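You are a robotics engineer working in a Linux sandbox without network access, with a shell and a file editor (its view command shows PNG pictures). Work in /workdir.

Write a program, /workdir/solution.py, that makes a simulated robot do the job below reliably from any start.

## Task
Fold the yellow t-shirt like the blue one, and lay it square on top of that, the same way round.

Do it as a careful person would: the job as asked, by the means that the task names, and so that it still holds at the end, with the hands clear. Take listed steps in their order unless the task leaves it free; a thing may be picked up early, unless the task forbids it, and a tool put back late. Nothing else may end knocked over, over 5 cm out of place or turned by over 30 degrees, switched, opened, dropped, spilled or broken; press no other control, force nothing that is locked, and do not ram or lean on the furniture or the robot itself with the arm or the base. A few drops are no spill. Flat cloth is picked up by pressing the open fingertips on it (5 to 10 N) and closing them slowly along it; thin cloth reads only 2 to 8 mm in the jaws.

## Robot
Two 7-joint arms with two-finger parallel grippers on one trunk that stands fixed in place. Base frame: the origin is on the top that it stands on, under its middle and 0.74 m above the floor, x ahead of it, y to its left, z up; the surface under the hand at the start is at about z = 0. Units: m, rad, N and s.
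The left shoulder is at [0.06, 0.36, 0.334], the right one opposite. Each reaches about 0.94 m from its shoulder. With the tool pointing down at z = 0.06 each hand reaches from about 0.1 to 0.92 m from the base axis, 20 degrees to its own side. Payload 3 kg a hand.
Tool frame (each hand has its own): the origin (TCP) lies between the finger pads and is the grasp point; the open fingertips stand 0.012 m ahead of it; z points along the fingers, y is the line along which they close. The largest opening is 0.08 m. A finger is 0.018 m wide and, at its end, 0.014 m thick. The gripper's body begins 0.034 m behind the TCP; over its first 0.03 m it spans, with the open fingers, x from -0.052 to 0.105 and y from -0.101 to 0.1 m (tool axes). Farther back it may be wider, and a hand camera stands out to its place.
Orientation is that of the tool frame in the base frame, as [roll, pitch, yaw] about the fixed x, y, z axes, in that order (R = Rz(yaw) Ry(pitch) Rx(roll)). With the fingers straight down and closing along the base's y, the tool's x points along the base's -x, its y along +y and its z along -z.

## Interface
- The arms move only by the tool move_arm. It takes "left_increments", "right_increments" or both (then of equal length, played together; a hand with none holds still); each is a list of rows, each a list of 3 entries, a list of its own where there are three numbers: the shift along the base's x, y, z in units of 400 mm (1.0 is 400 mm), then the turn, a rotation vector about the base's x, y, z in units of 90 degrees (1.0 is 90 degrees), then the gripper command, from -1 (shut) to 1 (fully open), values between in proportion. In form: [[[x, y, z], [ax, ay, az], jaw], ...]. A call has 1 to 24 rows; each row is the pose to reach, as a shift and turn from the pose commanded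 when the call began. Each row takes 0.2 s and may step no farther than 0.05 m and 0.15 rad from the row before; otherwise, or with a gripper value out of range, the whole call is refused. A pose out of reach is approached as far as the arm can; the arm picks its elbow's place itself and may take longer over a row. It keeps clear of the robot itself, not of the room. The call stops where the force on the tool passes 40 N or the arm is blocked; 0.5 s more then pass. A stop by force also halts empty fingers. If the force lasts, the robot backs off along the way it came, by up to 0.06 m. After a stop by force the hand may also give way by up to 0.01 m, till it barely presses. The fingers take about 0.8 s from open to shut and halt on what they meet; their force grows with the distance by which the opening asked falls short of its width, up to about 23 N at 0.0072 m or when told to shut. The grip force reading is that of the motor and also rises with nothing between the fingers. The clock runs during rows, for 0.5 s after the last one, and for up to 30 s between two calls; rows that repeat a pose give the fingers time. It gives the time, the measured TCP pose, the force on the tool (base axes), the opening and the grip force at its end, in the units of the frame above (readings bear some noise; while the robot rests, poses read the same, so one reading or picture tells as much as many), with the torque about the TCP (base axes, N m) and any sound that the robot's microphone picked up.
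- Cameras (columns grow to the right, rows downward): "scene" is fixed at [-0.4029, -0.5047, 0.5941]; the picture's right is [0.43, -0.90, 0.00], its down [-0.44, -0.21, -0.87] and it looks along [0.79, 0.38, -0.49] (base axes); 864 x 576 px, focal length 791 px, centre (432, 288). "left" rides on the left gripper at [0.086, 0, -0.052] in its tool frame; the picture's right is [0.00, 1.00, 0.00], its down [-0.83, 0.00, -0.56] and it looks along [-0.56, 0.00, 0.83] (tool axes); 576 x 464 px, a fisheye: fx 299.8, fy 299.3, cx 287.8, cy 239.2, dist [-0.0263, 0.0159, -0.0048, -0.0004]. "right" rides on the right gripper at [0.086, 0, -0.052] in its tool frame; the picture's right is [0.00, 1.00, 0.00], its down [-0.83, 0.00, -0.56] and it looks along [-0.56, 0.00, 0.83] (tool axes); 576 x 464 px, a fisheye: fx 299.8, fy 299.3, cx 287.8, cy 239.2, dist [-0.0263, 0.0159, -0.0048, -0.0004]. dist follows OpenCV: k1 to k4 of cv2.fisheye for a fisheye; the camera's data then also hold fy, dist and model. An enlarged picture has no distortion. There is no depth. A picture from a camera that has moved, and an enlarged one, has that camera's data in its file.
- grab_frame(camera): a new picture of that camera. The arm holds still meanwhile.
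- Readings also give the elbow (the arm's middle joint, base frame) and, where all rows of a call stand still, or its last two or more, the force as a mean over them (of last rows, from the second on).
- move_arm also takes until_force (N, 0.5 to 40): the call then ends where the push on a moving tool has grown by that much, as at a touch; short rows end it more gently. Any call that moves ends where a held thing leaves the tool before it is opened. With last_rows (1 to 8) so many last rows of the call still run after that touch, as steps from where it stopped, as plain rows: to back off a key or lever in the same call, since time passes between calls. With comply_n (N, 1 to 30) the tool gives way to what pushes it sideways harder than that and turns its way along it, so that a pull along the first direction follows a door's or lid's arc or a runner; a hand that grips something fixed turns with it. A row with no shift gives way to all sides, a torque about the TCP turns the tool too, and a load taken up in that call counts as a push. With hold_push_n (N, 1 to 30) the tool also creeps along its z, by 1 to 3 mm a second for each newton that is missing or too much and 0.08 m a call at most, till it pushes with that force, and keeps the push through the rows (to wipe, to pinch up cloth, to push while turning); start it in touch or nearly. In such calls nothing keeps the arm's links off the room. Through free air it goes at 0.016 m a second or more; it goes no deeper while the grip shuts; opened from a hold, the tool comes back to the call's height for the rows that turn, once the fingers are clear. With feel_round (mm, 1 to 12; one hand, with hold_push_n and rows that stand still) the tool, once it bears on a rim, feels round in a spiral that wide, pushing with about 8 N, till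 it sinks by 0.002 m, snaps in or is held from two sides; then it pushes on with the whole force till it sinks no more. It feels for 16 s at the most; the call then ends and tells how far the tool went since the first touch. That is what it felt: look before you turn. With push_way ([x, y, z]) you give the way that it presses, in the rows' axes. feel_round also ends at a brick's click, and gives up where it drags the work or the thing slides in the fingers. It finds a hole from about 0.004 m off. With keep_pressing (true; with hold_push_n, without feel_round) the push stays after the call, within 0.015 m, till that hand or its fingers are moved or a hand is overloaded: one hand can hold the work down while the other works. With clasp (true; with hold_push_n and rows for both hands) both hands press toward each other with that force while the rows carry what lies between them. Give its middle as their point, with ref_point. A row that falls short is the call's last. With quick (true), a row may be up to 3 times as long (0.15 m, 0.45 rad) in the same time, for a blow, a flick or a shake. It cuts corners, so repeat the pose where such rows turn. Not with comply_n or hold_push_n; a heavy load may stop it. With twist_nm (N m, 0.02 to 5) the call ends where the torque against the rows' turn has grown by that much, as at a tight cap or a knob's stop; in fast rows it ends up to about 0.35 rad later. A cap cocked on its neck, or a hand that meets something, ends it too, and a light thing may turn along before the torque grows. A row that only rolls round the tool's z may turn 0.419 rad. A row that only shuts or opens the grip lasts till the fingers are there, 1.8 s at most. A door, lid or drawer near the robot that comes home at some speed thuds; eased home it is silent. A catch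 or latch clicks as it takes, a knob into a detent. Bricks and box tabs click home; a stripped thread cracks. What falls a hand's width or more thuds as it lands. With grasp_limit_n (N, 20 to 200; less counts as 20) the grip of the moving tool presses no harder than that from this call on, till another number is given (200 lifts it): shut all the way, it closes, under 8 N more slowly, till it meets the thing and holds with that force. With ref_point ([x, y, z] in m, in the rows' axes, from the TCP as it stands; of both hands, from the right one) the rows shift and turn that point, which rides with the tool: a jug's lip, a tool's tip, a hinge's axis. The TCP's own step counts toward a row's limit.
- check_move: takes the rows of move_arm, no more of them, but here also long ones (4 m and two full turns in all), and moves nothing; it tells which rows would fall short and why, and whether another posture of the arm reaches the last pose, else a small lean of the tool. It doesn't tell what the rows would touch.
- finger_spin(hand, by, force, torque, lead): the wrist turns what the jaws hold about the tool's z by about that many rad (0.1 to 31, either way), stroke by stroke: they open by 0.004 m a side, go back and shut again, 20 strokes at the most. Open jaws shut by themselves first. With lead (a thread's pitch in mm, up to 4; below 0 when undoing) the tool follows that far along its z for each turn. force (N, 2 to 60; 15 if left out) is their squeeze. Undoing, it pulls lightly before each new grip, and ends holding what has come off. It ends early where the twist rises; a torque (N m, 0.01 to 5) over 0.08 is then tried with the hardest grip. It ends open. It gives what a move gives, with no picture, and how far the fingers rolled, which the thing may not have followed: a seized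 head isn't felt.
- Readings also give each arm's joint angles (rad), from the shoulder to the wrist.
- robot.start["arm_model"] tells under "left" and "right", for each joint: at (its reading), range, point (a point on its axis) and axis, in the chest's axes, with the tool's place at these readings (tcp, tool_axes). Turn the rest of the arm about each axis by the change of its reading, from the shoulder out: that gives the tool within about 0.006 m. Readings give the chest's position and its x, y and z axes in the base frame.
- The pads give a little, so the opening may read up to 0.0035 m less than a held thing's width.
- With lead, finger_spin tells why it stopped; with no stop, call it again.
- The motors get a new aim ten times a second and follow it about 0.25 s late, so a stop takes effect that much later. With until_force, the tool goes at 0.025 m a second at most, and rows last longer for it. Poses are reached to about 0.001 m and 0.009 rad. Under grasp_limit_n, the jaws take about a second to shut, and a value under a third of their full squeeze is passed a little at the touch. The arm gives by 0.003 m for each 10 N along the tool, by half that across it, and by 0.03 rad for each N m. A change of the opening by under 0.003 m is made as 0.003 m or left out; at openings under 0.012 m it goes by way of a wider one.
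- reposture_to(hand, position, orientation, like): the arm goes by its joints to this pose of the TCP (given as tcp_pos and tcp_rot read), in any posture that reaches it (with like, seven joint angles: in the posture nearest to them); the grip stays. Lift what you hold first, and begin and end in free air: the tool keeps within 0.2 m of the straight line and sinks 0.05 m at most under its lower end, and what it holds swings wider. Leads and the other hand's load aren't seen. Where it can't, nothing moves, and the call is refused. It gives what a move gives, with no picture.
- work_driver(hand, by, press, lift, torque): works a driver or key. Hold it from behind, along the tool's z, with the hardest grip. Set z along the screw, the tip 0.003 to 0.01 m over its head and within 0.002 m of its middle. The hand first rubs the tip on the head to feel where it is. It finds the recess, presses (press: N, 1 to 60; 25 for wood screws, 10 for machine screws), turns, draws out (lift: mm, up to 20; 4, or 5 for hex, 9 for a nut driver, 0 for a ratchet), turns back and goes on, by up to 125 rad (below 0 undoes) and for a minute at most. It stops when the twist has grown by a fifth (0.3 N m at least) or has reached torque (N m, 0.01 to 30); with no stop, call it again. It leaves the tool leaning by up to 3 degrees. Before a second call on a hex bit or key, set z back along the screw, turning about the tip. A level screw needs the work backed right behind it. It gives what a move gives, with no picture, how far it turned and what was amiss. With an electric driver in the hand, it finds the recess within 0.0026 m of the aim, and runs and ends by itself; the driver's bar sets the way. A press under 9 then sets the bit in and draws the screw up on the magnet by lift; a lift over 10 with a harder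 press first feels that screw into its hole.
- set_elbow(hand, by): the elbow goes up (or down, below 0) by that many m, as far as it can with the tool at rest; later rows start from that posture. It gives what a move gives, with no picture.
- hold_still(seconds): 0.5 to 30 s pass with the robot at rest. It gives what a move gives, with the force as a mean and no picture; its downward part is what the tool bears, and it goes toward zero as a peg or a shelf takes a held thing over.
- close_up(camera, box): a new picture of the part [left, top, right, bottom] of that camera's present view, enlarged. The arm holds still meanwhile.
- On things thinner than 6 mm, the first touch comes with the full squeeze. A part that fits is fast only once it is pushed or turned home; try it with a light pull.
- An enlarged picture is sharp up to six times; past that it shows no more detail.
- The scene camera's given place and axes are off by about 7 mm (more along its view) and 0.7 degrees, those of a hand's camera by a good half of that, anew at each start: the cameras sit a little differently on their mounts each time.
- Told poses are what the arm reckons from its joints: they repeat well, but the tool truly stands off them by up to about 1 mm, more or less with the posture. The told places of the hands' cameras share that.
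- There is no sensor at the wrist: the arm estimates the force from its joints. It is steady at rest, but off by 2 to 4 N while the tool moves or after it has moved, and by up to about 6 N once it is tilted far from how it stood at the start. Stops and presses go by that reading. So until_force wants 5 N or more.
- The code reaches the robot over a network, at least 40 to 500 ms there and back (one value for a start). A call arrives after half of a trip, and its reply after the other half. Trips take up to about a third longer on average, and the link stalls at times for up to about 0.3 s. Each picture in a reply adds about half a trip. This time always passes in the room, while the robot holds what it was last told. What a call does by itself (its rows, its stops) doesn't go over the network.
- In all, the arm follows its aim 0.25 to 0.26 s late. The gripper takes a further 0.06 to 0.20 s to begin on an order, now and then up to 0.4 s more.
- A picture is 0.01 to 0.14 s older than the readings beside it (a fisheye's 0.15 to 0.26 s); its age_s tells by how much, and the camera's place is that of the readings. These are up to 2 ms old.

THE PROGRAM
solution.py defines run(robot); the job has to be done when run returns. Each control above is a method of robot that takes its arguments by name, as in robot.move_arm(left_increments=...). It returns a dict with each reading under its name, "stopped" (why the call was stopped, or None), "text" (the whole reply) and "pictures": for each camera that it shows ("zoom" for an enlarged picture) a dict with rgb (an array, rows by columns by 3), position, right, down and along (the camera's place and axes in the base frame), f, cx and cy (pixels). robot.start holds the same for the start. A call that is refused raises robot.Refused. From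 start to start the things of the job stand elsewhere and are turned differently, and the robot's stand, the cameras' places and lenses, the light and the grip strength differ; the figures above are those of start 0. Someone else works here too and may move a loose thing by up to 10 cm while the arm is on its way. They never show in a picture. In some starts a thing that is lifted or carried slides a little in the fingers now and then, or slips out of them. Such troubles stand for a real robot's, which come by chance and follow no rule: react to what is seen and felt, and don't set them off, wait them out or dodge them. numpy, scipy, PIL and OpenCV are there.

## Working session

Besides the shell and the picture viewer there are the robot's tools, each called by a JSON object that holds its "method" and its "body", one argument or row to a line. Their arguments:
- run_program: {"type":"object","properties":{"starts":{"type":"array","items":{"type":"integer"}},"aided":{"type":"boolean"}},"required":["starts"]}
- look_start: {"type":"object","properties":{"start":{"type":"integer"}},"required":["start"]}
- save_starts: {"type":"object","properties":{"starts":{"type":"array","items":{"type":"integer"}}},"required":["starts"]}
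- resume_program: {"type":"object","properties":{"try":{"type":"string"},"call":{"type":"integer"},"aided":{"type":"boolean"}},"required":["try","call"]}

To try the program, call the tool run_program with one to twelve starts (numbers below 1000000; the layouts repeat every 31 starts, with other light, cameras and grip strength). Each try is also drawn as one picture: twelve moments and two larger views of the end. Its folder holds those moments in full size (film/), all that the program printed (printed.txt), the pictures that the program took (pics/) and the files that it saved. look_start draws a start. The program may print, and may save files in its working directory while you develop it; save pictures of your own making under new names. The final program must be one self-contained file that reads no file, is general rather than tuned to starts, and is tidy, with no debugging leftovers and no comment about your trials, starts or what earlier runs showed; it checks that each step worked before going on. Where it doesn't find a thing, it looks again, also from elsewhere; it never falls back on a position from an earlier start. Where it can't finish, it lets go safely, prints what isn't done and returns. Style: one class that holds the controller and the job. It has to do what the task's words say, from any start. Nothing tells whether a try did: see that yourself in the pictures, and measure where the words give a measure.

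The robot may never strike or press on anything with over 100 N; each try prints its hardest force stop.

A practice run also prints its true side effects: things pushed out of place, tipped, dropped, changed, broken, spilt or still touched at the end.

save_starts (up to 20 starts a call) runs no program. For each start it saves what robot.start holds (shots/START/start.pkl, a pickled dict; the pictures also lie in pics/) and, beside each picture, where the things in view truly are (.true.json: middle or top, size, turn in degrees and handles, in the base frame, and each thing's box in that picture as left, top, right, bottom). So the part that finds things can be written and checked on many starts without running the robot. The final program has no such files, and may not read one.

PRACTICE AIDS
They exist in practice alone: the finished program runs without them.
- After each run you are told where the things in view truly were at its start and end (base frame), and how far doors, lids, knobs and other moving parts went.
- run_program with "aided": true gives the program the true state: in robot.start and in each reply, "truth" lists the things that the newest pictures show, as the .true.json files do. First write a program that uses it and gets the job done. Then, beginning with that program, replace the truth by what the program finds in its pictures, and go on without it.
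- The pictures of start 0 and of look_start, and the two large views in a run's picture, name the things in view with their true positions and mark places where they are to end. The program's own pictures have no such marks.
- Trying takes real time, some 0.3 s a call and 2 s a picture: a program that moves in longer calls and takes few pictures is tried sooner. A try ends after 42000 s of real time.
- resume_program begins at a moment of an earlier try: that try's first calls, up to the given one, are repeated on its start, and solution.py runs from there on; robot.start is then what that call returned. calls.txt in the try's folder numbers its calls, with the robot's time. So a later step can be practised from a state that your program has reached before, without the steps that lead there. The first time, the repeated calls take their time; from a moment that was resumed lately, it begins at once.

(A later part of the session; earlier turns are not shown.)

```bash
cd /workdir && head -c 29000 src/40_job.py
```

```text
    # ---------------------------------------------------------------- looking

    def survey(self):
        """Find the pile and the shirt, from other places too if need be, and map the table."""
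        for over in (None, (0.4, 0.1), (0.3, 0.55), (0.3, -0.55)):
            self.park(over)
            pictures = {h: self.photo(h) for h in HANDS}
            shirt = self.yellow(np.where(MAP[..., 1:] > 0, *(self.top_view(pictures[h], 0.01) for h in HANDS)))
            piles = [(abs(pile.middle[1] - self.pose[h][1]), pile) for h in HANDS if (pile := self.find_pile(pictures[h]))]
            if piles:
                self.pile = min(piles, key=lambda found: found[0])[1]
            if shirt.any() and (piles or self.pile and self.beyond(self.pile, MAP[shirt]).min() < 0):
                self.shirt_at = MAP[shirt].mean(0)
                self.map_table(pictures)
                self.trace("survey", table=self.table, walls=self.walls, pile=np.hstack(self.pile), shirt=self.shirt_at)
                return
        raise Trouble("the yellow shirt or the blue one is not to be seen")

    def close_look(self, place):
        """A sharp picture from above a place."""
        hand = self.park(place)
        self.trace("look", hand=hand)
        return self.robot.close_up(camera=hand, box=[108, 20, 468, 380])["pictures"]["zoom"]

    def look(self, height=0.004):
        """A sharp picture of the shirt, and its patch on the map."""
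        for _ in range(3):
            picture, expected = self.close_look(self.shirt_at), self.shirt_at
            view = self.top_view(picture, height)
            mask = self.yellow(view)
            self.trace("view", view=view)
            if not mask.any():
                self.survey()
                continue
            self.shirt_at = MAP[mask].mean(0)
            if np.linalg.norm(self.shirt_at - expected) < 0.1:
                return picture, mask
        raise Trouble("the shirt is not to be seen whole")

    def within(self, mask, point, inset):
        """The point of a patch nearest to one given that lies inset from its rim and clear of the table's edge."""
        points = MAP[(ndimage.distance_transform_edt(mask) * CELL >= inset) & (MAP[..., 0] < self.table[0] - 0.025)]
        if not len(points):
            raise Trouble("no part of the shirt lies where it can be pinched")
        return points[np.argmin(np.linalg.norm(points - point, axis=1))]

    def corner_near(self, mask, point, way):
        """The shirt's corner that points that way near a point."""
        near = mask & (np.linalg.norm(MAP - point, axis=2) < 0.045) & (MAP[..., 0] < self.table[0])
        return self.tip_of(near, way)[0] if near.any() else point

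    # ------------------------------------------------------------ spreading out

    def hang_length(self, hand):
        """How far the shirt hangs below a hand, as the other hand's camera sees it."""
        picture, top = self.photo(OTHER[hand]), self.pose[hand][:3]
        across = np.r_[left_of(unit(top[:2] - picture["position"][:2])), 0]
        drop, aside = np.meshgrid(np.arange(0, top[2] + 0.03, CELL), np.arange(-0.2, 0.2, CELL), indexing="ij")
        mask = self.yellow(self.sample(picture, top + aside[..., None] * across - drop[..., None] * [0, 0, 1]))
        if not mask.any():
            raise Trouble("the shirt does not hang from the hand")
        return min(drop[mask].max(), 0.52)

    def take_lowest(self, hand):
        """Let the shirt hang from a hand, sweep its lowest end onto the table and pinch that with the other hand."""
        other, side, spot = OTHER[hand], SIDE[hand], self.free_spot()
        held, idle = self.pose[hand], self.pose[other]
        watch = self.at(other, spot + [0.02, -side * 0.3], 0.34, side * np.pi / 2, tilt=-0.3, opening=0.08)
        aside = self.at(other, (max(idle[0], 0.36), -side * max(-side * idle[1], -side * watch[1])), max(idle[2], 0.32))
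        yaw = np.clip(held[3] * -side, 0.0, 2.0) * -side
        self.go({hand: [self.at(hand, 0.7 * held[:2] + 0.3 * spot, max(0.3, held[2])), self.at(hand, spot, 0.55, yaw)],
                 other: [aside, watch]}, [LOOSE, HOLDING])
        length = self.hang_length(hand)
        self.trace("state", length=length)
        trailing = ((0.0, -0.07, length + 0.03), (0.02, 0.22, length - 0.075), (0.03, 0.31, length - 0.21))
        following = ((-0.34, 0.33, -0.1), (-0.1, 0.27, 0.2), (-0.02, 0.24, 0.25))
        self.go({hand: [self.at(hand, spot + [x, side * y], max(z, 0.1)) for x, y, z in trailing],
                 other: [self.at(other, spot + [0.02, side * y], z, tilt=tilt) for y, z, tilt in following]},
                [LOOSE, LOOSE, HOLDING], 0.035)
        view = self.top_view(self.photo(other), 0.004)
        mask = self.yellow(view) & (np.linalg.norm(MAP - spot, axis=2) < 0.23)
        if not mask.any():
            raise Trouble("the shirt's end did not reach the table")
        tip, out = self.tip_of(mask, [0, -side])
        self.trace("tip", view=view, points=[tip])
        self.take(({other: Grip(tip - 0.018 * out, left_of(out), 0.04, anchored=False)}, {}))
        return length

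    def hand_over_hand(self, hand, from_corner):
        """Work on to a cuff and the opposite hem corner, and lay the shirt down from those."""
        for turn in range(6):
            if self.take_lowest(hand) > 0.42 and (turn or from_corner):
                middle = 1.5 * self.free_spot()[1]
                self.go({h: [self.at(h, self.pose[h], 0.15 + self.pose[h][2] / 2),
                             self.at(h, (0.42, middle + SIDE[h] * 0.2), 0.37)] for h in HANDS}, [LOOSE, HOLDING])
                span = self.stretch(0.53)
                if span > 0.46 - 0.012 * turn:
                    cloth = [(0, left, 0) for left in np.linspace(-span, span, 5) / 2]
                    cloth += [(outward, side * left, -0.03) for outward, left in ((0.23, 0.1), (0.17, 0.18)) for side in (1, -1)]
                    spot = self.find_spot(span, 0.29, cloth, (0.26, 0))
                    self.lay(spot, span - 0.01, 0.26)
                    self.shirt_at = spot.middle + 0.1 * along(spot.heading)
                    return
            self.release([hand], 0.07)
            hand = OTHER[hand]
        raise Trouble("the shirt does not come to hang by its corners")

    def pick_up(self, mask, choices, side=0):
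        """Pinch an end of the shirt by the handiest of some choices of hand and the end's heading; gives the hand.

        The hand on that side, if one is named, is preferred."""
        free = mask & (self.beyond(self.pile, MAP) > 0.04)

        def grip_at(angle):
            if free.sum() < 400:
                return Grip(self.within(mask, self.pile.middle, 0.02), along(angle), 0.05, PILE_TOP + 0.01, False)
            tip, out = self.tip_of(free, along(angle))
            return Grip(self.within(mask, tip - 0.018 * out, 0.005), left_of(out), 0.05, 0.002, False)

        def cost(option):
            hand, grip = option
            return (self.reach(hand, grip.place, 0.42) + max(0, 0.06 - self.room_at(grip.place)[0])
                    + max(0, grip.place[0] - self.table[0] + 0.04) + 0.01 * self.chance.random() - 0.025 * side * SIDE[hand])

        options = sorted(((hand, grip_at(angle)) for hand, angle in choices), key=cost)
        hand, = self.take(*(({hand: grip}, {}) for hand, grip in options[:6]))
        return hand

    def shake_out(self):
        """Pick the shirt up by any end and get it by two opposite corners; the first hand mostly ends at a cuff."""
        self.survey()
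        _, mask = self.look(0.012)
        hand = self.pick_up(mask, product(HANDS, np.arange(0, 6.2, 0.5)), self.neck_side())
        self.hand_over_hand(hand, from_corner=False)

    def side_spot(self, neck):
        """The spot for the shirt laid down from one side, with its neck to the left (1) or right (-1)."""
        cloth = [(outward, neck * left, -0.03) for outward in (0, 0.08, 0.16, 0.235)
                 for left in (-0.197, -0.09, 0.02, 0.12, 0.22)]
        return self.find_spot(0.37, 0.33, cloth + [(0.325, neck * 0.118, 0.025)], (0.06, -neck * 0.19))

    def neck_side(self):
        """Whether the flat shirt's neck had better lie to the left (1) or to the right (-1), or either will do (0)."""
        gain = self.side_spot(-1).cost - self.side_spot(1).cost
        return int(np.sign(gain)) * (abs(gain) > 0.02)

    def turn_over(self, shoulder, hem, slope=0.0):
        """Lift the shirt by a shoulder and the hem on that side, and trail it down with that side nearest.

        With a slope the shoulder rises first, so that what lies across the lifted side slides off."""
        neck = np.sign(shoulder.place[1] - hem.place[1])
        grips = dict(zip(HANDS, (shoulder, hem)[::int(neck)]))
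        spot = self.side_spot(neck)
        apart = grips["left"].place - grips["right"].place
        turn = wrap(spot.heading + np.pi / 2 - heading(apart))
        way = self.laying(spot, min(np.linalg.norm(apart), 0.34), 0.34, turn)
        risen = {h: 0.6 * grips[h].place + 0.4 * np.array(way[h][0][:2]) for h in HANDS}
        for h, place in risen.items():
            inward = (risen[OTHER[h]] - place) / 2
            height = 0.2 + np.sin(slope) * (0.05 + neck * SIDE[h] * np.linalg.norm(inward))
            way[h].insert(0, (*(place + (1 - np.cos(slope)) * inward), height, 0.4 * turn))
        self.follow({h: poses[:2] for h, poses in self.take((grips, way)).items()})
        self.lay(spot, self.stretch(0.395), 0.34)
        self.shirt_at = spot.middle + 0.13 * along(spot.heading)

    def seam_grip(self, lie, mask, point):
        """A pinch along the shirt's top edge, at a depth and side."""
        return Grip(self.within(mask, lie.collar + point @ lie.frame, 0.012), lie.frame[1], 0.04, anchored=False,
                    least=BOTH_LAYERS)

    def open_out(self):
        """From the slanting lie, lift the far shoulder and its hem corner; from any other, try a corner not yet held.

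        A shirt whose hem corner is bunched, or would end out of one hand's reach, is taken up by its far sleeve."""
        for _ in range(6):
            self.survey()
            _, mask = self.look()
            lie = self.fit_slanting(mask)
            neck = -int(np.sign(lie.frame[0, 1]))
            wanted = self.neck_side() or neck
            neck_hand, hem_hand = HANDS[::wanted]
            self.trace("slanting", shape=lie.shape, error=lie.error, neck=neck, wanted=wanted, lines=[lie.corners])
            if lie.error > 0.01 or lie.shape[3] > -0.1:
                self.hand_over_hand(self.pick_up(mask, [(hem_hand, -wanted * angle) for angle in (0.4, 0.7)]), lie.error < 0.018)
            elif neck != wanted or lie.shape[0] < 0.39:
                self.take(({neck_hand: self.seam_grip(lie, mask, SLEEVE_GRIP)}, {}))
                self.hand_over_hand(neck_hand, True)
            else:
                tip, out = self.tip_of(mask, unit(lie.corners[0] - lie.corners[-1]))
                hem = Grip(tip - 0.018 * out, left_of(out), 0.045, anchored=False)
                shoulder = self.seam_grip(lie, mask, SHOULDER_GRIP)
                self.trace("overhang", over=(lie.corners[-2] - shoulder.place) @ lie.frame[1])
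                self.turn_over(shoulder, hem, float((lie.corners[-2] - shoulder.place) @ lie.frame[1] > 0.04))
                self.face_up = 0.0
                return
        raise Mess("the shirt does not lie spread between its corners")

    def lay_flat(self):
        """Turn the shirt over till it lies flat on its face with the near side folded in; gives how it lies.

        Each turn changes the face, so what the neckline shows is added up over all looks."""
        far_lengths = [LENGTH]
        for _ in range(7):
            picture, mask = self.look()
            lie = self.fit_flat(mask)
            front = self.neckline(picture, lie.collar, lie.frame, 0.004, (0.8, 1.3), 8)[0]
            near_top, near_hem, far_pit, far_hem, near_length, far_length, _, _ = lie.shape
            self.trace("lie", shape=lie.shape, error=lie.error, front=front, lines=[lie.corners])
            self.face_up += front - 0.42
            far_lengths.append(far_length)
            if lie.error > 0.016 or near_top + far_pit < 0.17 or max(far_lengths[-2:]) < 0.398:
                break
            clean = lie.error < 0.006 and min(near_length, far_length) > 0.408
            if clean and self.face_up < 0 and 0.07 < near_top < 0.094 and 0.205 < near_hem + far_hem < 0.25:
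                return lie, mask
            shoulder, out = self.seam_grip(lie, mask, CREASE_GRIP), unit(lie.corners[1] - lie.corners[0])
            corner = self.corner_near(mask, lie.corners[1], out + lie.frame[0])
            hem = self.within(mask, corner - 0.07 * out - (0.017 + 0.022 * self.failures) * lie.frame[0], 0.011)
            self.trace("grips", points=[shoulder.place, hem])
            self.turn_over(shoulder, Grip(hem, out, 0.04, anchored=False, least=BOTH_LAYERS))
            self.face_up, self.failures = -self.face_up, 0
        raise Mess("the shirt does not come to lie flat")

    # ------------------------------------------------------------------ folding

    def fold_side(self):
        """With the shirt flat on its face, fold the far hem corner and sleeve in to the blue shirt's width."""
        lie, mask = self.lay_flat()
        down = unit(lie.corners[0] - lie.corners[-1])
        out = left_of(down) * np.sign(lie.frame[1] @ left_of(down))
        top = lie.collar + [0.03, WIDTH / 2] @ lie.frame
        crease = unit(lie.corners[0] + WIDTH * out - top)
        out = unit(out - (out @ crease) * crease)
        corner = self.corner_near(mask, lie.corners[1], out + down)
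        pair = [Grip(self.within(mask, lie.corners[4], 0.016), out, 0.032),
                Grip(self.within(mask, corner - 0.009 * out - 0.012 * down, 0.006), out, 0.032)]
        grips, way = dict(zip(HANDS, sorted(pair, key=lambda grip: -grip.place[1]))), {}
        for h, grip in grips.items():
            held = grip.place - grip.gap / 2 * out
            radius = (held - top) @ out
            height, tug = (0.03, 0.005 * out - 0.004 * down) if grip is pair[0] else (0.022, 0.006 * out)
            way[h] = self.and_off([(*(held - radius * (1 - c) * out - tug * (c < 0)), height + s * max(radius, 0.02), 0)
                                   for c, s in ((0.55, 0.55), (0.0, 0.9), (-0.65, 0.55), (-1.0, 0.0))])
        self.trace("fold", points=[g.place for g in pair], lines=[[top, top + 0.4 * crease]])
        self.put(self.take((grips, way)))
        self.collar = heading(-down)

    def tuck_in(self):
        """Fold in what still sticks out at the strip's sides; gives the strip and its patch."""
        for _ in range(4):
            _, mask = self.look(0.006)
            strip = self.fit_box(mask, self.collar)
            rim, across = self.outline(mask), along(strip.heading + np.pi / 2)
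            aside = (rim - strip.middle) @ across
            tip, over = rim[np.argmax(np.abs(aside))], np.abs(aside).max() - strip.width / 2
            self.trace("strip", box=np.hstack(strip), over=over, lines=[self.rim_of(strip)])
            past = np.max((strip.middle - rim) @ along(strip.heading)) - strip.length / 2
            self.trace("past", past=past)
            if not (0.402 < strip.length < 0.45 and 0.15 < strip.width < 0.184 and past < 0.018):
                break
            if over < 0.015:
                return strip, mask
            out = across * np.sign((tip - strip.middle) @ across)
            grip = Grip(self.within(mask, tip - 0.007 * out, 0.006), out, 0.026)
            held = grip.place - 0.013 * out
            travel = (held - strip.middle) @ out - strip.width / 2 + np.clip(1.7 * over, 0.04, 0.09)
            way = self.and_off([(*(held - share * travel * out), 0.033 + rise * travel, 0)
                                for share, rise in ((0.15, 0.2), (0.45, 0.35), (0.8, 0.2), (1.0, 0.0))])
            self.put(self.take(*self.either_hand(grip, way)))
        raise Mess("the shirt's sides are not folded in neatly")

    def end_grips(self, mask, out, bite, least):
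        """Two pinches, the left one first, through all layers of the end that lies along out; and how deep they reach."""
        ends = self.end_of(MAP[mask], out)
        inner = (ends @ out).min() - bite
        gaps = np.minimum(ends @ out - inner + 0.008, 0.08)
        return [Grip(end + (inner + gap / 2 - end @ out) * out, out, gap, 0.14 * bite, True, 0.11, least)
                for end, gap in zip(ends, gaps)], inner

    def fold_in_half(self):
        """Carry the strip's hem over to its collar, having drawn it in till both hands reach that far."""
        strip, mask = self.tuck_in()
        out = -along(strip.heading)
        pair, inner = self.end_grips(mask, out, 0.025 + 0.007 * self.failures, 0.0023)
        rest = self.end_of(MAP[mask], -out)
        landing = rest.mean(0) + max(0.011, 0.433 - strip.length) * out - [0.006, 0]
        radius, aside = (inner - landing @ out) / 2, (landing - (pair[0].place + pair[1].place) / 2) @ left_of(out)
        pulls = np.maximum(abs(landing[1]) - np.array([0.175, 0.21, 0.245, 0.275]), 0.0) / abs(out[1])
        crease = landing + (radius + 0.01) * out + np.outer([-0.09, 0, 0.09], left_of(out))
        rooms = {pull: min(self.room_at(crease + pull * out).min(), 0.025) for pull in pulls}
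        options = []
        for order, pull in product((1, -1), [pull for pull, room in rooms.items() if room > max(rooms.values()) - 0.01]):
            stations = [(0.3 * pull - 0.015, 0.075, 0), (pull + min(pull, 0.028) - 0.045, 0.13, 0)]
            stations += [(pull - (1 - c) * radius, 0.03 + s * radius, (1 - c) / 2)
                         for c, s in ((-0.1, 0.86), (-0.55, 0.58), (-0.9, 0.2), (-1.0, 0.0))]
            grips = dict(zip(HANDS[::order], pair))
            options.append((grips, {h: self.and_off([(*(grip.place + (ahead - grip.gap / 2) * out + share * aside * left_of(out)),
                                                      height, 0) for ahead, height, share in stations])
                                    for h, grip in grips.items()}))
        self.trace("half", landing=landing, radius=radius, points=[*(g.place for g in pair), *rest])
        route = self.take(*options[:5], easy=3.0)
        rest += np.mean([route[h][-2, :2] for h in HANDS], 0) - landing
        shift = np.zeros(2)
        for first in (0, 1, 1):
            for poses in route.values():
                poses[1, :2] -= (shift @ out) * out
            self.follow({h: poses[first:3] for h, poses in route.items()}, 0.03)
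            if not all(self.holds(h) for h in HANDS):
                raise Mess("the shirt slipped from the fingers")
            shift = self.end_shift(rest, -out)
            if shift @ out > -0.018:
                break
        route = {h: poses[3:] + np.outer([0.6, 1, 1, 1], np.r_[shift, np.zeros(5)]) for h, poses in route.items()}
        self.put(self.clear([(route, [HOLDING] * 4)]))
        self.shirt_at, self.collar = rest.mean(0) + shift + 0.1 * out, heading(-out)

    def end_shift(self, expected, way):
        """How far the strip's end on the table lies from where it is expected, as the hands' cameras see it."""
        shifts = []
        for h in HANDS:
            view = self.top_view(self.photo(h), 0.01)
            window = Box(expected.mean(0), heading(way), 0.26, 0.3)
            points = MAP[self.yellow(view) & (self.beyond(window, MAP) < 0)]
            if len(points) > 1500:
                ends = self.end_of(points, way)
                self.trace("hem", view=view, shift=np.mean(ends - expected, 0), spans=np.linalg.norm([ends[0] - ends[1], expected[0] - expected[1]], axis=1), points=[*expected, *ends])
                if abs(np.diff(ends - expected, axis=0)[0] @ left_of(way)) < 0.02:
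                    shifts.append(np.mean(ends - expected, 0))
        if not shifts:
            return np.zeros(2)
        return np.clip(np.mean(shifts, 0), -0.06, 0.06)

    # ----------------------------------------------------------------- stacking

    def inspect(self, level):
        """The folded shirt's picture, patch and rectangle, having seen that it is neat and of the right size."""
        picture, mask = self.look(level + 0.01)
        box = self.fit_box(mask, self.collar)
        self.collar = box.heading
        over, fill = self.beyond(box, self.outline(mask)).max(), mask.sum() * CELL ** 2 / (box.length * box.width)
        self.trace("packet", box=np.hstack(box), over=over, fill=fill, lines=[self.rim_of(box), self.rim_of(self.pile)])
        if not (0.19 < box.length < 0.245 and 0.155 < box.width < 0.197 and over < 0.015 and fill > 0.96):
            raise Mess("the shirt is not folded neatly")
        return picture, mask, box

    def staging(self, half, hang, bite):
        """Spots where both hands lay the folded shirt's fold, each with the hand that lets go last and where the fold's
        middle is to come: right on the pile or, as that may be out of one hand's reach, beside it, to be drawn home.

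        A shirt drawn by a corner swings in behind it, as a trailer does, and is pulled a little longer."""
        length, swing, miss = (g.ravel() for g in np.meshgrid(np.arange(0.16, 0.41, 0.02), np.linspace(-1.4, 1.4, 29),
                                                              np.linspace(-0.06, 0.06, 5)))
        unswung = 2 * np.arctan(np.tan(swing / 2) * np.exp(-length / TRAILER))
        final, found = self.pile.heading + miss, []
        angle = final + swing - unswung
        ahead = (bite - hang) / 2 - 0.01
        sides = {h: SIDE[h] * half * np.sign(np.cos(self.pile.heading)) for h in HANDS}
        for lead in HANDS:
            ends = self.placed(self.pile.middle, final, (ahead + 0.005, 0.15 * sides[lead]))
            goals = self.placed(ends, final, (0, sides[lead]))
            corners = goals + length[:, None] * along(final - np.arctan2(sides[lead], hang / 2) - unswung).T
            middles = self.placed(corners, angle, (0, -sides[lead]))
            cost = 0.1 * length + 0.02 * swing ** 2 + 0.4 * np.abs(miss) + self.reach(lead, goals, 0.24)
            cost += (middles[:, 0] < ends[:, 0] - 0.01) | (self.beyond(self.pile, middles) < -0.01)
            for h in HANDS:
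                low, high = (self.placed(middles, angle, (ahead, sides[h])) for ahead in (0, 1.2 * hang))
                cost += self.reach(h, low, 0.3) + self.reach(h, high, 0.0)
                cost += 2 * np.maximum(0, high[:, 0] - min(self.walls[1] - 0.05, self.table[0]))
            for best in np.argsort(cost)[[0, 40]]:
                found.append((Spot(middles[best], angle[best], cost[best]), lead, Spot(ends[best], final[best], 0.0)))
        home = Spot(self.pile.middle + ahead * along(self.pile.heading), self.pile.heading, 0.0)
        direct = [(home, lead, home) for lead in sorted(HANDS, key=lambda h: -SIDE[h] * home.middle[1])]
        return direct[:2 * (abs(home.middle[1]) < 0.545)] + sorted(found, key=lambda option: option[0].cost)[:2]

    def carrying(self, grips, start, spot, lead, end, hang):
        """The hands' ways that lift the folded shirt by its fold, trail it down at a spot and draw it on to the pile.

        The fold's middle goes from start by that spot to the spot end, and the hands turn with it while the shirt hangs."""
        out, ahead = grips[lead].out, along(spot.heading)
        turn, rest = wrap(spot.heading - heading(out)), wrap(end.heading - spot.heading)
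        level = PILE_TOP * (self.beyond(self.pile, spot.middle + 0.85 * hang * ahead) < 0)
        stations = [(*(spot.middle + outward * hang * ahead), PILE_TOP + 0.034 + up * (hang + level - PILE_TOP), turn, roll)
                    for outward, up, roll in ((1.2, 1.15, 0), (1.17, 0.96, 0), (0.79, 0.82, 0), (0.38, 0.5, -0.16),
                                              (0.11, 0.14, -0.4), (0, 0, -0.4))]
        x, y, z = stations[0][:3]
        middle = np.array([(*start, 0.1, 0, 0), (*start, z, 0, 0),
                           (max(0.36, (start[0] + x) / 2), (start[1] + y) / 2, z + 0.01, 0.6 * turn, 0), *stations,
                           (*end.middle, stations[-1][2], turn + rest, -0.4)])
        ways = {}
        for h, grip in grips.items():
            way = middle.copy()
            way[:, :2] += (grip.place - start) @ left_of(out) * along(heading(out) + np.pi / 2 + way[:, 3]).T
            laid, home = way[-2:]
            if h == lead:
                halfway = laid + (home - laid) * [0.5, 0.5, 0, 0.7, 0]
                after = [laid, laid, halfway, home, home + [*(-0.05 * along(self.pile.heading)), 0.03, 0, 0]]
            else:
                away = laid + [0, 0.08 * SIDE[h], 0.16, 0, 0.4]
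                away[:2] += unit(away[:2] - self.shoulder(h)) * max(0, 0.36 - np.linalg.norm(away[:2] - self.shoulder(h)))
                after = [laid + [*(-0.05 * ahead), 0.03, 0, 0]] + [away] * 4
            ways[h] = np.vstack([way[:-1], after])
        return ways

    def stack(self):
        """Lift the folded shirt by its fold, with both hands, and lay it on the pile with its collar up."""
        self.survey()
        if self.beyond(self.pile, self.shirt_at) < 0:
            return
        self.pile = self.find_pile(self.close_look(self.pile.middle)) or self.pile
        _, mask, box = self.inspect(0.0)
        out, bite = -along(box.heading), 0.03 + 0.009 * self.failures
        pair, inner = self.end_grips(mask, out, bite, WITH_FLAP)
        start = box.middle + (inner - box.middle @ out) * out + [0.005, 0]
        hang = inner - np.percentile(MAP[mask] @ out, 0.1)
        grips = dict(zip(HANDS, pair[::int(np.sign(np.cos(self.pile.heading)))]))
        options = self.staging((pair[0].place - pair[1].place) @ left_of(out) / 2, hang, bite)
        self.trace("carry", hang=hang, gaps=np.array([g.gap for g in pair]), points=[g.place for g in pair],
                   options=[(np.round(np.r_[s.middle - e.middle, s.heading - e.heading, e.heading - self.pile.heading, s.cost], 2).tolist(), h) for s, h, e in options])
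        route = self.take(*((grips, self.carrying(grips, start, *option, hang)) for option in options), easy=7.0, patience=8)
        lead = min(HANDS, key=lambda h: route[h][-2, 2])
        self.trace("folding", lead=lead, drawn=route[lead][-2, :2] - route[lead][8, :2], pile=np.hstack(self.pile), end=np.array([route[h][8, 3:6] for h in HANDS]).ravel())
        ahead = along(self.pile.heading)
        for poses in route.values():
            poses[7:, :2] += 0.02 * (0.39 - tool_axes(poses[8, 3:6])[:2, 2] @ ahead) * ahead
        self.follow({h: poses[:4] for h, poses in route.items()}, 0.028)
        self.trace("film")
        if not all(self.holds(h) for h in HANDS):
            raise Mess("the folded shirt slipped from the fingers")
        self.shirt_at, self.collar = self.pile.middle, self.pile.heading
        self.follow({h: poses[4:9] for h, poses in route.items()}, 0.02)
        self.put({OTHER[lead]: route[OTHER[lead]][8:10]})
        self.follow({h: poses[10:11] for h, poses in route.items()})
        self.trace("film")
        self.put({h: poses[11:] for h, poses in route.items()}, 0.02)

    def off_edges(self, mask):
        """How far the shirt would have to shift to lie on the pile's middle, and the most by which their edges differ."""
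        box = self.bounds(mask, self.pile.heading)
        shift = self.pile.middle - box.middle
        return shift, np.max(np.abs(shift @ axes_of(box.heading)) + np.abs(np.subtract(box[2:], self.pile[2:])) / 2)

    def square_up(self):
        """Draw the shirt on by its fold, if that has stopped short of the pile's end."""
        for _ in range(2):
            _, mask = self.look(PILE_TOP + 0.005)
            shift, miss = self.off_edges(mask)
            middle, turn = self.pile.middle - shift, wrap(self.pile.heading - self.fit_box(mask, self.collar).heading)
            self.trace("square", miss=miss, shift=shift @ axes_of(self.pile.heading), turn=turn, lines=[self.rim_of(self.bounds(mask, self.pile.heading)), self.rim_of(self.pile)])
            out = -along(self.pile.heading - turn)
            if miss < 0.02 or not 0.008 < shift @ out < 0.06:
                return
            grip = Grip(self.end_of(MAP[mask], out).mean(0) - 0.01 * out, out, 0.044, PILE_TOP + 0.004, True, 0.16, 0.002)
            held = grip.place - 0.022 * out
            home = self.pile.middle + axes_of(turn) @ (held - middle) + 0.005 * out
            way = self.and_off([(*(held + share * (home - held)), PILE_TOP + 0.03, share * turn) for share in (0.1, 0.5, 1.0)])
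            self.trace("pull", points=[grip.place, home])
            self.put(self.take(*self.either_hand(grip, way)), 0.015)

    def check(self):
        """See that the shirt lies smooth and square on the blue one, with its collar showing in the middle."""
        picture, mask, box = self.inspect(PILE_TOP - 0.005)
        view
```

```bash
cd /workdir && tail -c +29001 src/40_job.py; cat dev/e13.py; cat dev/build.sh; cat dev/devbase.py
```

```text
, frame = self.top_view(picture, PILE_TOP), -axes_of(box.heading).T
        tips = box.middle + np.percentile((MAP[mask] - box.middle) @ frame[0], 0.1) * frame[0]
        front, offset = self.neckline(picture, tips - 0.016 * frame[0], frame, PILE_TOP + 0.014, (-1.25, 1.25), 20)
        shading = np.hypot(*np.gradient(cv2.GaussianBlur(self.tints(view)[2], (0, 0), 2)))
        rough = shading[ndimage.binary_erosion(mask, iterations=8) & ((MAP - tips) @ frame[0] > 0.075)].mean()
        blue = ndimage.binary_opening(self.blue(view), iterations=1) & (self.beyond(self.pile, MAP) < 0.05)
        bare = self.beyond(self.bounds(mask, self.pile.heading), MAP[blue]).max(initial=0)
        miss, turn = self.off_edges(mask)[1], wrap(box.heading - self.pile.heading)
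        self.trace("check", front=front, offset=offset, bare=bare, rough=rough * 10, miss=miss, turn=turn, size=np.array(self.bounds(mask, box.heading)[2:]))
        if front < 0.31 or abs(offset[1]) > 0.016:
            raise Mess("the collar does not show in the middle")
        if box.length < 0.205 or self.bounds(mask, box.heading).width > 0.21:
            raise Mess("the shirt is not of the blue one's size")
        if rough > 0.015:
            raise Mess("the shirt does not lie smooth")
        if bare > 0.017 or miss > 0.023 or abs(turn) > 0.17:
            raise Mess("the shirt does not lie square on the pile")

    # ------------------------------------------------------------------ the job

    def work(self, rounds=4):
        """Go through the steps; one that fails is tried again, and a shirt out of shape is begun anew."""
        steps = (self.shake_out, self.open_out, self.fold_side, self.fold_in_half, self.stack, self.square_up, self.check)
        done = 0
        while done < len(steps):
            try:
                steps[done]()
                done, self.failures = done + 1, 0
            except (Trouble, self.robot.Refused) as trouble:
                self.trace("state", "TROUBLE", steps[done].__name__, trouble)
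                self.let_go()
                self.failures += 1
                if isinstance(trouble, Mess) or self.failures > 3:
                    rounds -= 1
                    if not rounds:
                        print(f"Not done: the yellow shirt is not folded and laid on the blue one ({trouble}).")
                        return
                    done = self.failures = 0
        print("Done: the yellow shirt lies folded on the blue one.")


class Enough(Exception):
    pass


class Timed(Dev):
    def take_lowest(self, hand):
        if self.state['time'] > 680:
            raise Enough
        return super().take_lowest(hand)

    def turn_over(self, *a):
        if self.state['time'] > 780:
            raise Enough
        return super().turn_over(*a)

    def shake_out(self):
        if self.state['time'] > 560:
            raise Enough
        super().shake_out()


def run(robot):
    x = Timed(robot)
    try:
        x.work(9)
    except Enough:
        x.trace('enough')
        x.let_go()
#!/bin/sh
# build.sh [experiment.py]: core for offline tests, and solution.py
cd /workdir; cat src/[0-9]*.py > tmp/core.py
[ -n "$1" ] && cat tmp/core.py dev/devbase.py "$1" > solution.py && python -m py_compile solution.py
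true


import os, time, pickle


class Dev(ShirtFolder):
    def __init__(self, robot):
        self.t0 = time.time()
        self.S = int(os.getcwd().split('start')[-1].split('_')[0]) if 'start' in os.getcwd() else 0
        self.tee = None
        self.nshot = 0
        super().__init__(robot)
        for h in HANDS:
            if robot.start[h + '_width'] < 0.02:
                self.opening[h] = 0.0
        self.read(robot.start)

    def trace(self, *words, **things):
        np.set_printoptions(precision=3, suppress=True, linewidth=250)
        s = self.state
        view, pts, lines = things.pop('view', None), things.pop('points', ()), things.pop('lines', ())
        if view is not None:
            self.view = view
        if 'image' in things:
            self.nshot += 1
            cv2.imwrite(f'v{self.nshot:02d}_side.png', things.pop('image')[..., ::-1])
        if words[0] == 'look':
            self.photo(things.pop('hand'))
            return
        if words[0] == 'film':
            for c in HANDS + ('scene',):
                self.photo(c)
            words = ('state', 'film')
        if words[0] == 'check':
            for side in (1, -1):
                try:
                    self.photo(self.park(self.pile.middle + axes_of(self.pile.heading) @ [0, side * 0.3], 0.3))
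                except Trouble:
                    pass
        if words[0] == 'view':
            self.shot_y = self.shirt_at[1]
            return
        if words[0] in ('tip', 'hem'):
            self.shot_y = pts[0][1]
        if words[0] in ('stages', 'folding'):
            self.late = True
        if words[0] in ('spot', 'pile', 'floor', 'fits') and not getattr(self, 'verbose', False):
            return
        if view is not None or len(pts) or len(lines):
            self.shot(words[0], self.view, pts, lines)
        if words and words[0] in ('pinched', 'state', 'hanging'):
            words += tuple(f"{h[0]}:{self.pose[h][:6]} F{s[h+'_ft_force']} w={s[h+'_width']} q={np.round(s[h+'_joint angles'],1).tolist()}" for h in HANDS)
        with open('log.txt', 'a') as f:
            print(f"{s['time']:6.1f} {time.time()-self.t0:5.0f}", *words, *(f"{k}={np.round(v,3) if isinstance(v,(float,np.floating,np.ndarray)) else v}" for k, v in things.items()), file=f)

    def photo(self, hand):
        r = self.robot.grab_frame(camera=hand)
        self.state = dict(self.state, time=r.get('time', self.state['time']))
        for t in r.get('truth', []):
            if 'yellow' in t['name']:
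                self.tee = t
                if t.get('own_corners') == getattr(self, 'last_corners', None):
                    continue
                self.last_corners = t.get('own_corners')
                c = np.array(t['own_corners']); a, b = c[1] - c[0], np.array(t['neck']) - c[0]
                self.trace(f'<{hand}>', 'cross', round(a[0] * b[1] - a[1] * b[0], 3), t.get('own_corners'), 'neck', t.get('neck'), 'open', t.get('lies_open'), 'top', t['top_z'], 'rect', np.array(t['corners'])[:, :2].tolist() if t['top_z'] > 0.06 and 'corners' in t else '', {k: v for k, v in t.items() if k not in ('name', 'centre', 'corners', 'top_z', 'own_corners', 'lies_open', 'neck', 'box')} or '')
            elif 'folded' in t['name'] and getattr(self, 'late', False):
                self.trace('   ', t['name'], t['centre'], {k: v for k, v in t.items() if 'deg' in k or 'turn' in k or 'yaw' in k})
        return r['pictures'][hand]

    def send(self, rows, **options):
        r = super().send(rows, **options)
        if r['stopped']:
            self.trace('STOP', r['stopped'][:140])
        return r

    def ease(self, route, stiffness, rounds, scatter=False):
        r = super().ease(route, stiffness, rounds, scatter)
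        self.eases = getattr(self, 'eases', 0) + (rounds > 3)
        if r[2] > 0.008 and rounds > 3 and not scatter:
            ch = {h: np.vstack([self.pose[h], p]) for h, p in r[0].items()}
            n = len(next(iter(ch.values()))) - 1
            f = self.faults({h: self.spread(c, np.full(n, 8))[None] for h, c in ch.items()})[0].reshape(n, 8, -1).max(1)
            names = [h[0] + '.' + k for h in HANDS if h in ch for k in 'joint lag wall mast foot table self'.split()] + ['arms']
            self.trace('  faults', [(int(i), names[j], round(float(f[i, j]), 3)) for i, j in zip(*np.nonzero(f > 0.006))], {h: np.round(p[[0, -1], :6], 2).tolist() for h, p in r[0].items()})
        return r

    def shot(self, tag, view, pts=(), lines=()):
        im = np.ascontiguousarray(view[::-1, ::-1])
        px = lambda p: (int(round((MAP[0, -1, 1] - p[1]) / CELL)), int(round((MAP[-1, 0, 0] - p[0]) / CELL)))
        for x in np.arange(0.1, 0.71, 0.1):
            for y in np.arange(-0.9, 0.91, 0.1):
                cv2.circle(im, px((x, y)), 1 if abs(y) > .01 else 2, (255, 255, 255), -1)
        for i, p in enumerate(pts):
            cv2.circle(im, px(p), 3, [(255, 0, 0), (0, 255, 0), (0, 0, 255), (255, 0, 255), (0, 255, 255)][i % 5], -1)
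        for l in lines:
            cv2.polylines(im, [np.array([px(p) for p in l])], True, (0, 255, 255), 1)
        c = px((0, getattr(self, 'shot_y', -0.35)))[0]
        self.nshot += 1
        cv2.imwrite(f'v{self.nshot:02d}_{tag}.png', im[40:-10, max(c - 210, 0):c + 210, ::-1])
```

```bash
cd /workdir && cat dev/dryall.sh; timeout 500 dev/dryall.sh dryall 2 12 2>&1 | tail -20
```

```text
#!/bin/sh
# dryall.sh script STARTS...
cd /workdir; export OMP_NUM_THREADS=1 OPENBLAS_NUM_THREADS=1; s=$1; shift
echo ${@:-$(seq 0 30)} | tr ' ' '\n' | xargs -P 2 -n 1 python dev/$s.py 2>&1 | sort -n | grep -v '^ \?[0-9]*$'
12 neck 1 dc 0.002 spot [0.27 0.02] -0.00 | half 0.1 8.2 0.0 cost 8.2 worst 7 tilt 0.61 noway 0 12s at [0.36 0.13] | stack 1.8 0.0 0.0 5.4 end [-1.0, -0.2, 0.2, 2.1, -0.3, -0.4] c [5.4] cost 5.4 worst 5 tilt 0.73 noway 0 12s
```

```bash
cd /workdir && timeout 500 python dev/dryall.py 2 2>&1 | tail; timeout 500 dev/dryall.sh dryall 3 26 13 0 2>&1 | tail -20
```

```text
 0 neck 1 dc 0.004 spot [0.26 0.02] -0.00 | half 0.1 8.8 0.0 cost 8.8 worst 7 tilt 0.62 noway 0 17s at [0.35 0.14] | stack 0.5 0.3 28.5 0.2 0.0 6.9 0.0 9.1 end [-1.2, -0.2, 0.2, 2.1, -0.2, -0.3] c [9.1] cost 28.5 worst 15 tilt 0.82 noway 2 111s
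13 neck 1 dc -0.024 spot [0.24 0.28] -0.25 | half 0.1 10.6 0.0 cost 10.6 worst 5 tilt 0.86 noway 0 2s at [0.28 0.1 ] | stack 0.1 0.0 0.0 23.0 end [-1.7, -0.4, 0.4, 1.3, 0.5, 0.4] c [23.0] cost 23.0 worst 12 tilt 1.00 noway 0 106s
26 neck 1 dc -0.022 spot [0.26 0.05] -0.00 | half 0.1 10.4 0.0 cost 10.4 worst 7 tilt 0.93 noway 0 26s at [0.35 0.17] | stack 0.1 0.0 12.3 end [-1.7, -0.4, 0.1, 1.9, -0.5, 0.2] c [12.3] cost 12.3 worst 4 tilt 0.61 noway 0 46s
```

```bash
cd /workdir && cat dev/dryall.py | head -60; grep -n "class Timed" solution.py
```

```text
"""kinematic dry run of the late stages on every layout with synthetic masks"""
import sys, os, time; sys.path[:0]=['/workdir/dev','/workdir']
import numpy as np, cv2
import solution as so; from mock import Mock
from solution import *
def poly(c):
    m=np.zeros(MAP.shape[:2],np.uint8); cv2.fillPoly(m,[np.round(((np.array(c)-MAP[0,0])/CELL)[:,::-1]).astype(np.int32)],1); return m>0
class S(getattr(so,os.environ.get('CLS','Dev'))):
    def peek(s,t): pass
    def shot(s,*a,**k): pass
    def look(s,height=0):
        s.park(MAP[s.mask].mean(0)); s.shirt_at=MAP[s.mask].mean(0); s.view=None; return None,s.mask
    def end_shift(s,*a): return np.zeros(2)
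    def neckline(s,*a): return 0.1,np.zeros(2)
    def blue_shows(s,side):
        s.park(s.pile.middle + axes_of(s.pile.heading) @ [0, side * 0.33], 0.3); return 1
    def follow(s,route,step=0.045):
        for p in route.values():
            low=p[p[:,2]<0.12]
            if len(low): s.tilt=max(getattr(s,'tilt',0),np.abs(low[:,4:6]).max())
        super().follow(route,step)
    def plan(s,*a,**k):
        s.cost,r=super().plan(*a,**k); return s.cost,r
    def clear(s,options,*a,**k):
        s.seen=[]
        try: r=super().clear(options,*a,**k)
        except NoWay: s.noway+=1; raise
        c,w=min(q for q in s.seen if q[1]<.02); s.note+=f' {c:.1f}'; s.worst=max(s.worst,w); s.top=max(getattr(s,'top',0),c); return r
    def trace(s,*w,**k):
        if w[0]=='plan': s.seen.append((k['cost'],k['worst']))
        if w[0]=='film': return
        if w[0]=='folding': s.note+=f" end {np.round(k['end'],1).tolist()} c {[round(float(c),1) for c,_ in s.seen]}"
        if w[0]=='stages': s.note+=f" st{np.round(k['best'],2).tolist()}"
        k.pop('view',None); super().trace(*w,**k)
only=os.environ.get('ONLY','')
for n in map(int,sys.argv[1:]):
    d=f'/workdir/tmp/dry_start{n}'; os.makedirs(d,exist_ok=True); os.chdir(d)
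    if os.path.exists('log.txt'): os.remove('log.txt')
    x=S(Mock(n)); x.noway=x.worst=0; x.note=''; x.survey()
    neck=int(os.environ.get('NECK',1)); (mid,ang,c)=x.side_spot(neck); c-=x.side_spot(-neck).cost; line=f'{n:2d} neck {neck} dc {c:.3f} spot {mid.round(2)} {ang:.2f}'
    if c>0.02: continue
    out=along(ang); down=-neck*left_of(out); fr=np.array([down,out]); collar=mid-0.233*down+0.088*out
    flat=np.array([(0.425,-.088),(0.425,.15),*x.far_sleeve(.15,0,1),(0.028,-.088)])
    x.mask=poly(collar+flat@fr)&(MAP[...,0]<x.table[0]+.015)
    def step(name,f):
        global line
        x.noway=x.worst=x.tilt=x.top=0; x.note=''; t=time.time()
        if only and name not in only: return True
        try: f(); ok=''
        except Trouble as e: ok=' FAIL '+str(e)
        line+=f" | {name}{x.note} cost {x.top:.1f} worst {x.worst*1e3:.0f} tilt {x.tilt:.2f} noway {x.noway} {time.time()-t:.0f}s{ok}" if (ok or x.noway or x.worst>.009 or x.tilt>.55 or name in ('half','stack')) else ''
        x.opening={h:.04 for h in HANDS}; x.read(x.robot.reply())
        return not ok
    step('side',x.fold_side)
    x.collar=heading(-down)
    x.mask=poly(collar+np.array([(0.42,-.083),(0.42,.08),(.028,.083),*COLLAR,(.028,-.088)])@fr)
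    step('half',x.fold_in_half)
    x.mask=poly(x.rim_of(Box(x.shirt_at,x.collar,.207,.172))); line+=f' at {x.shirt_at.round(2)}'
    step('stack',x.stack)

1469:class Timed(Dev):
```

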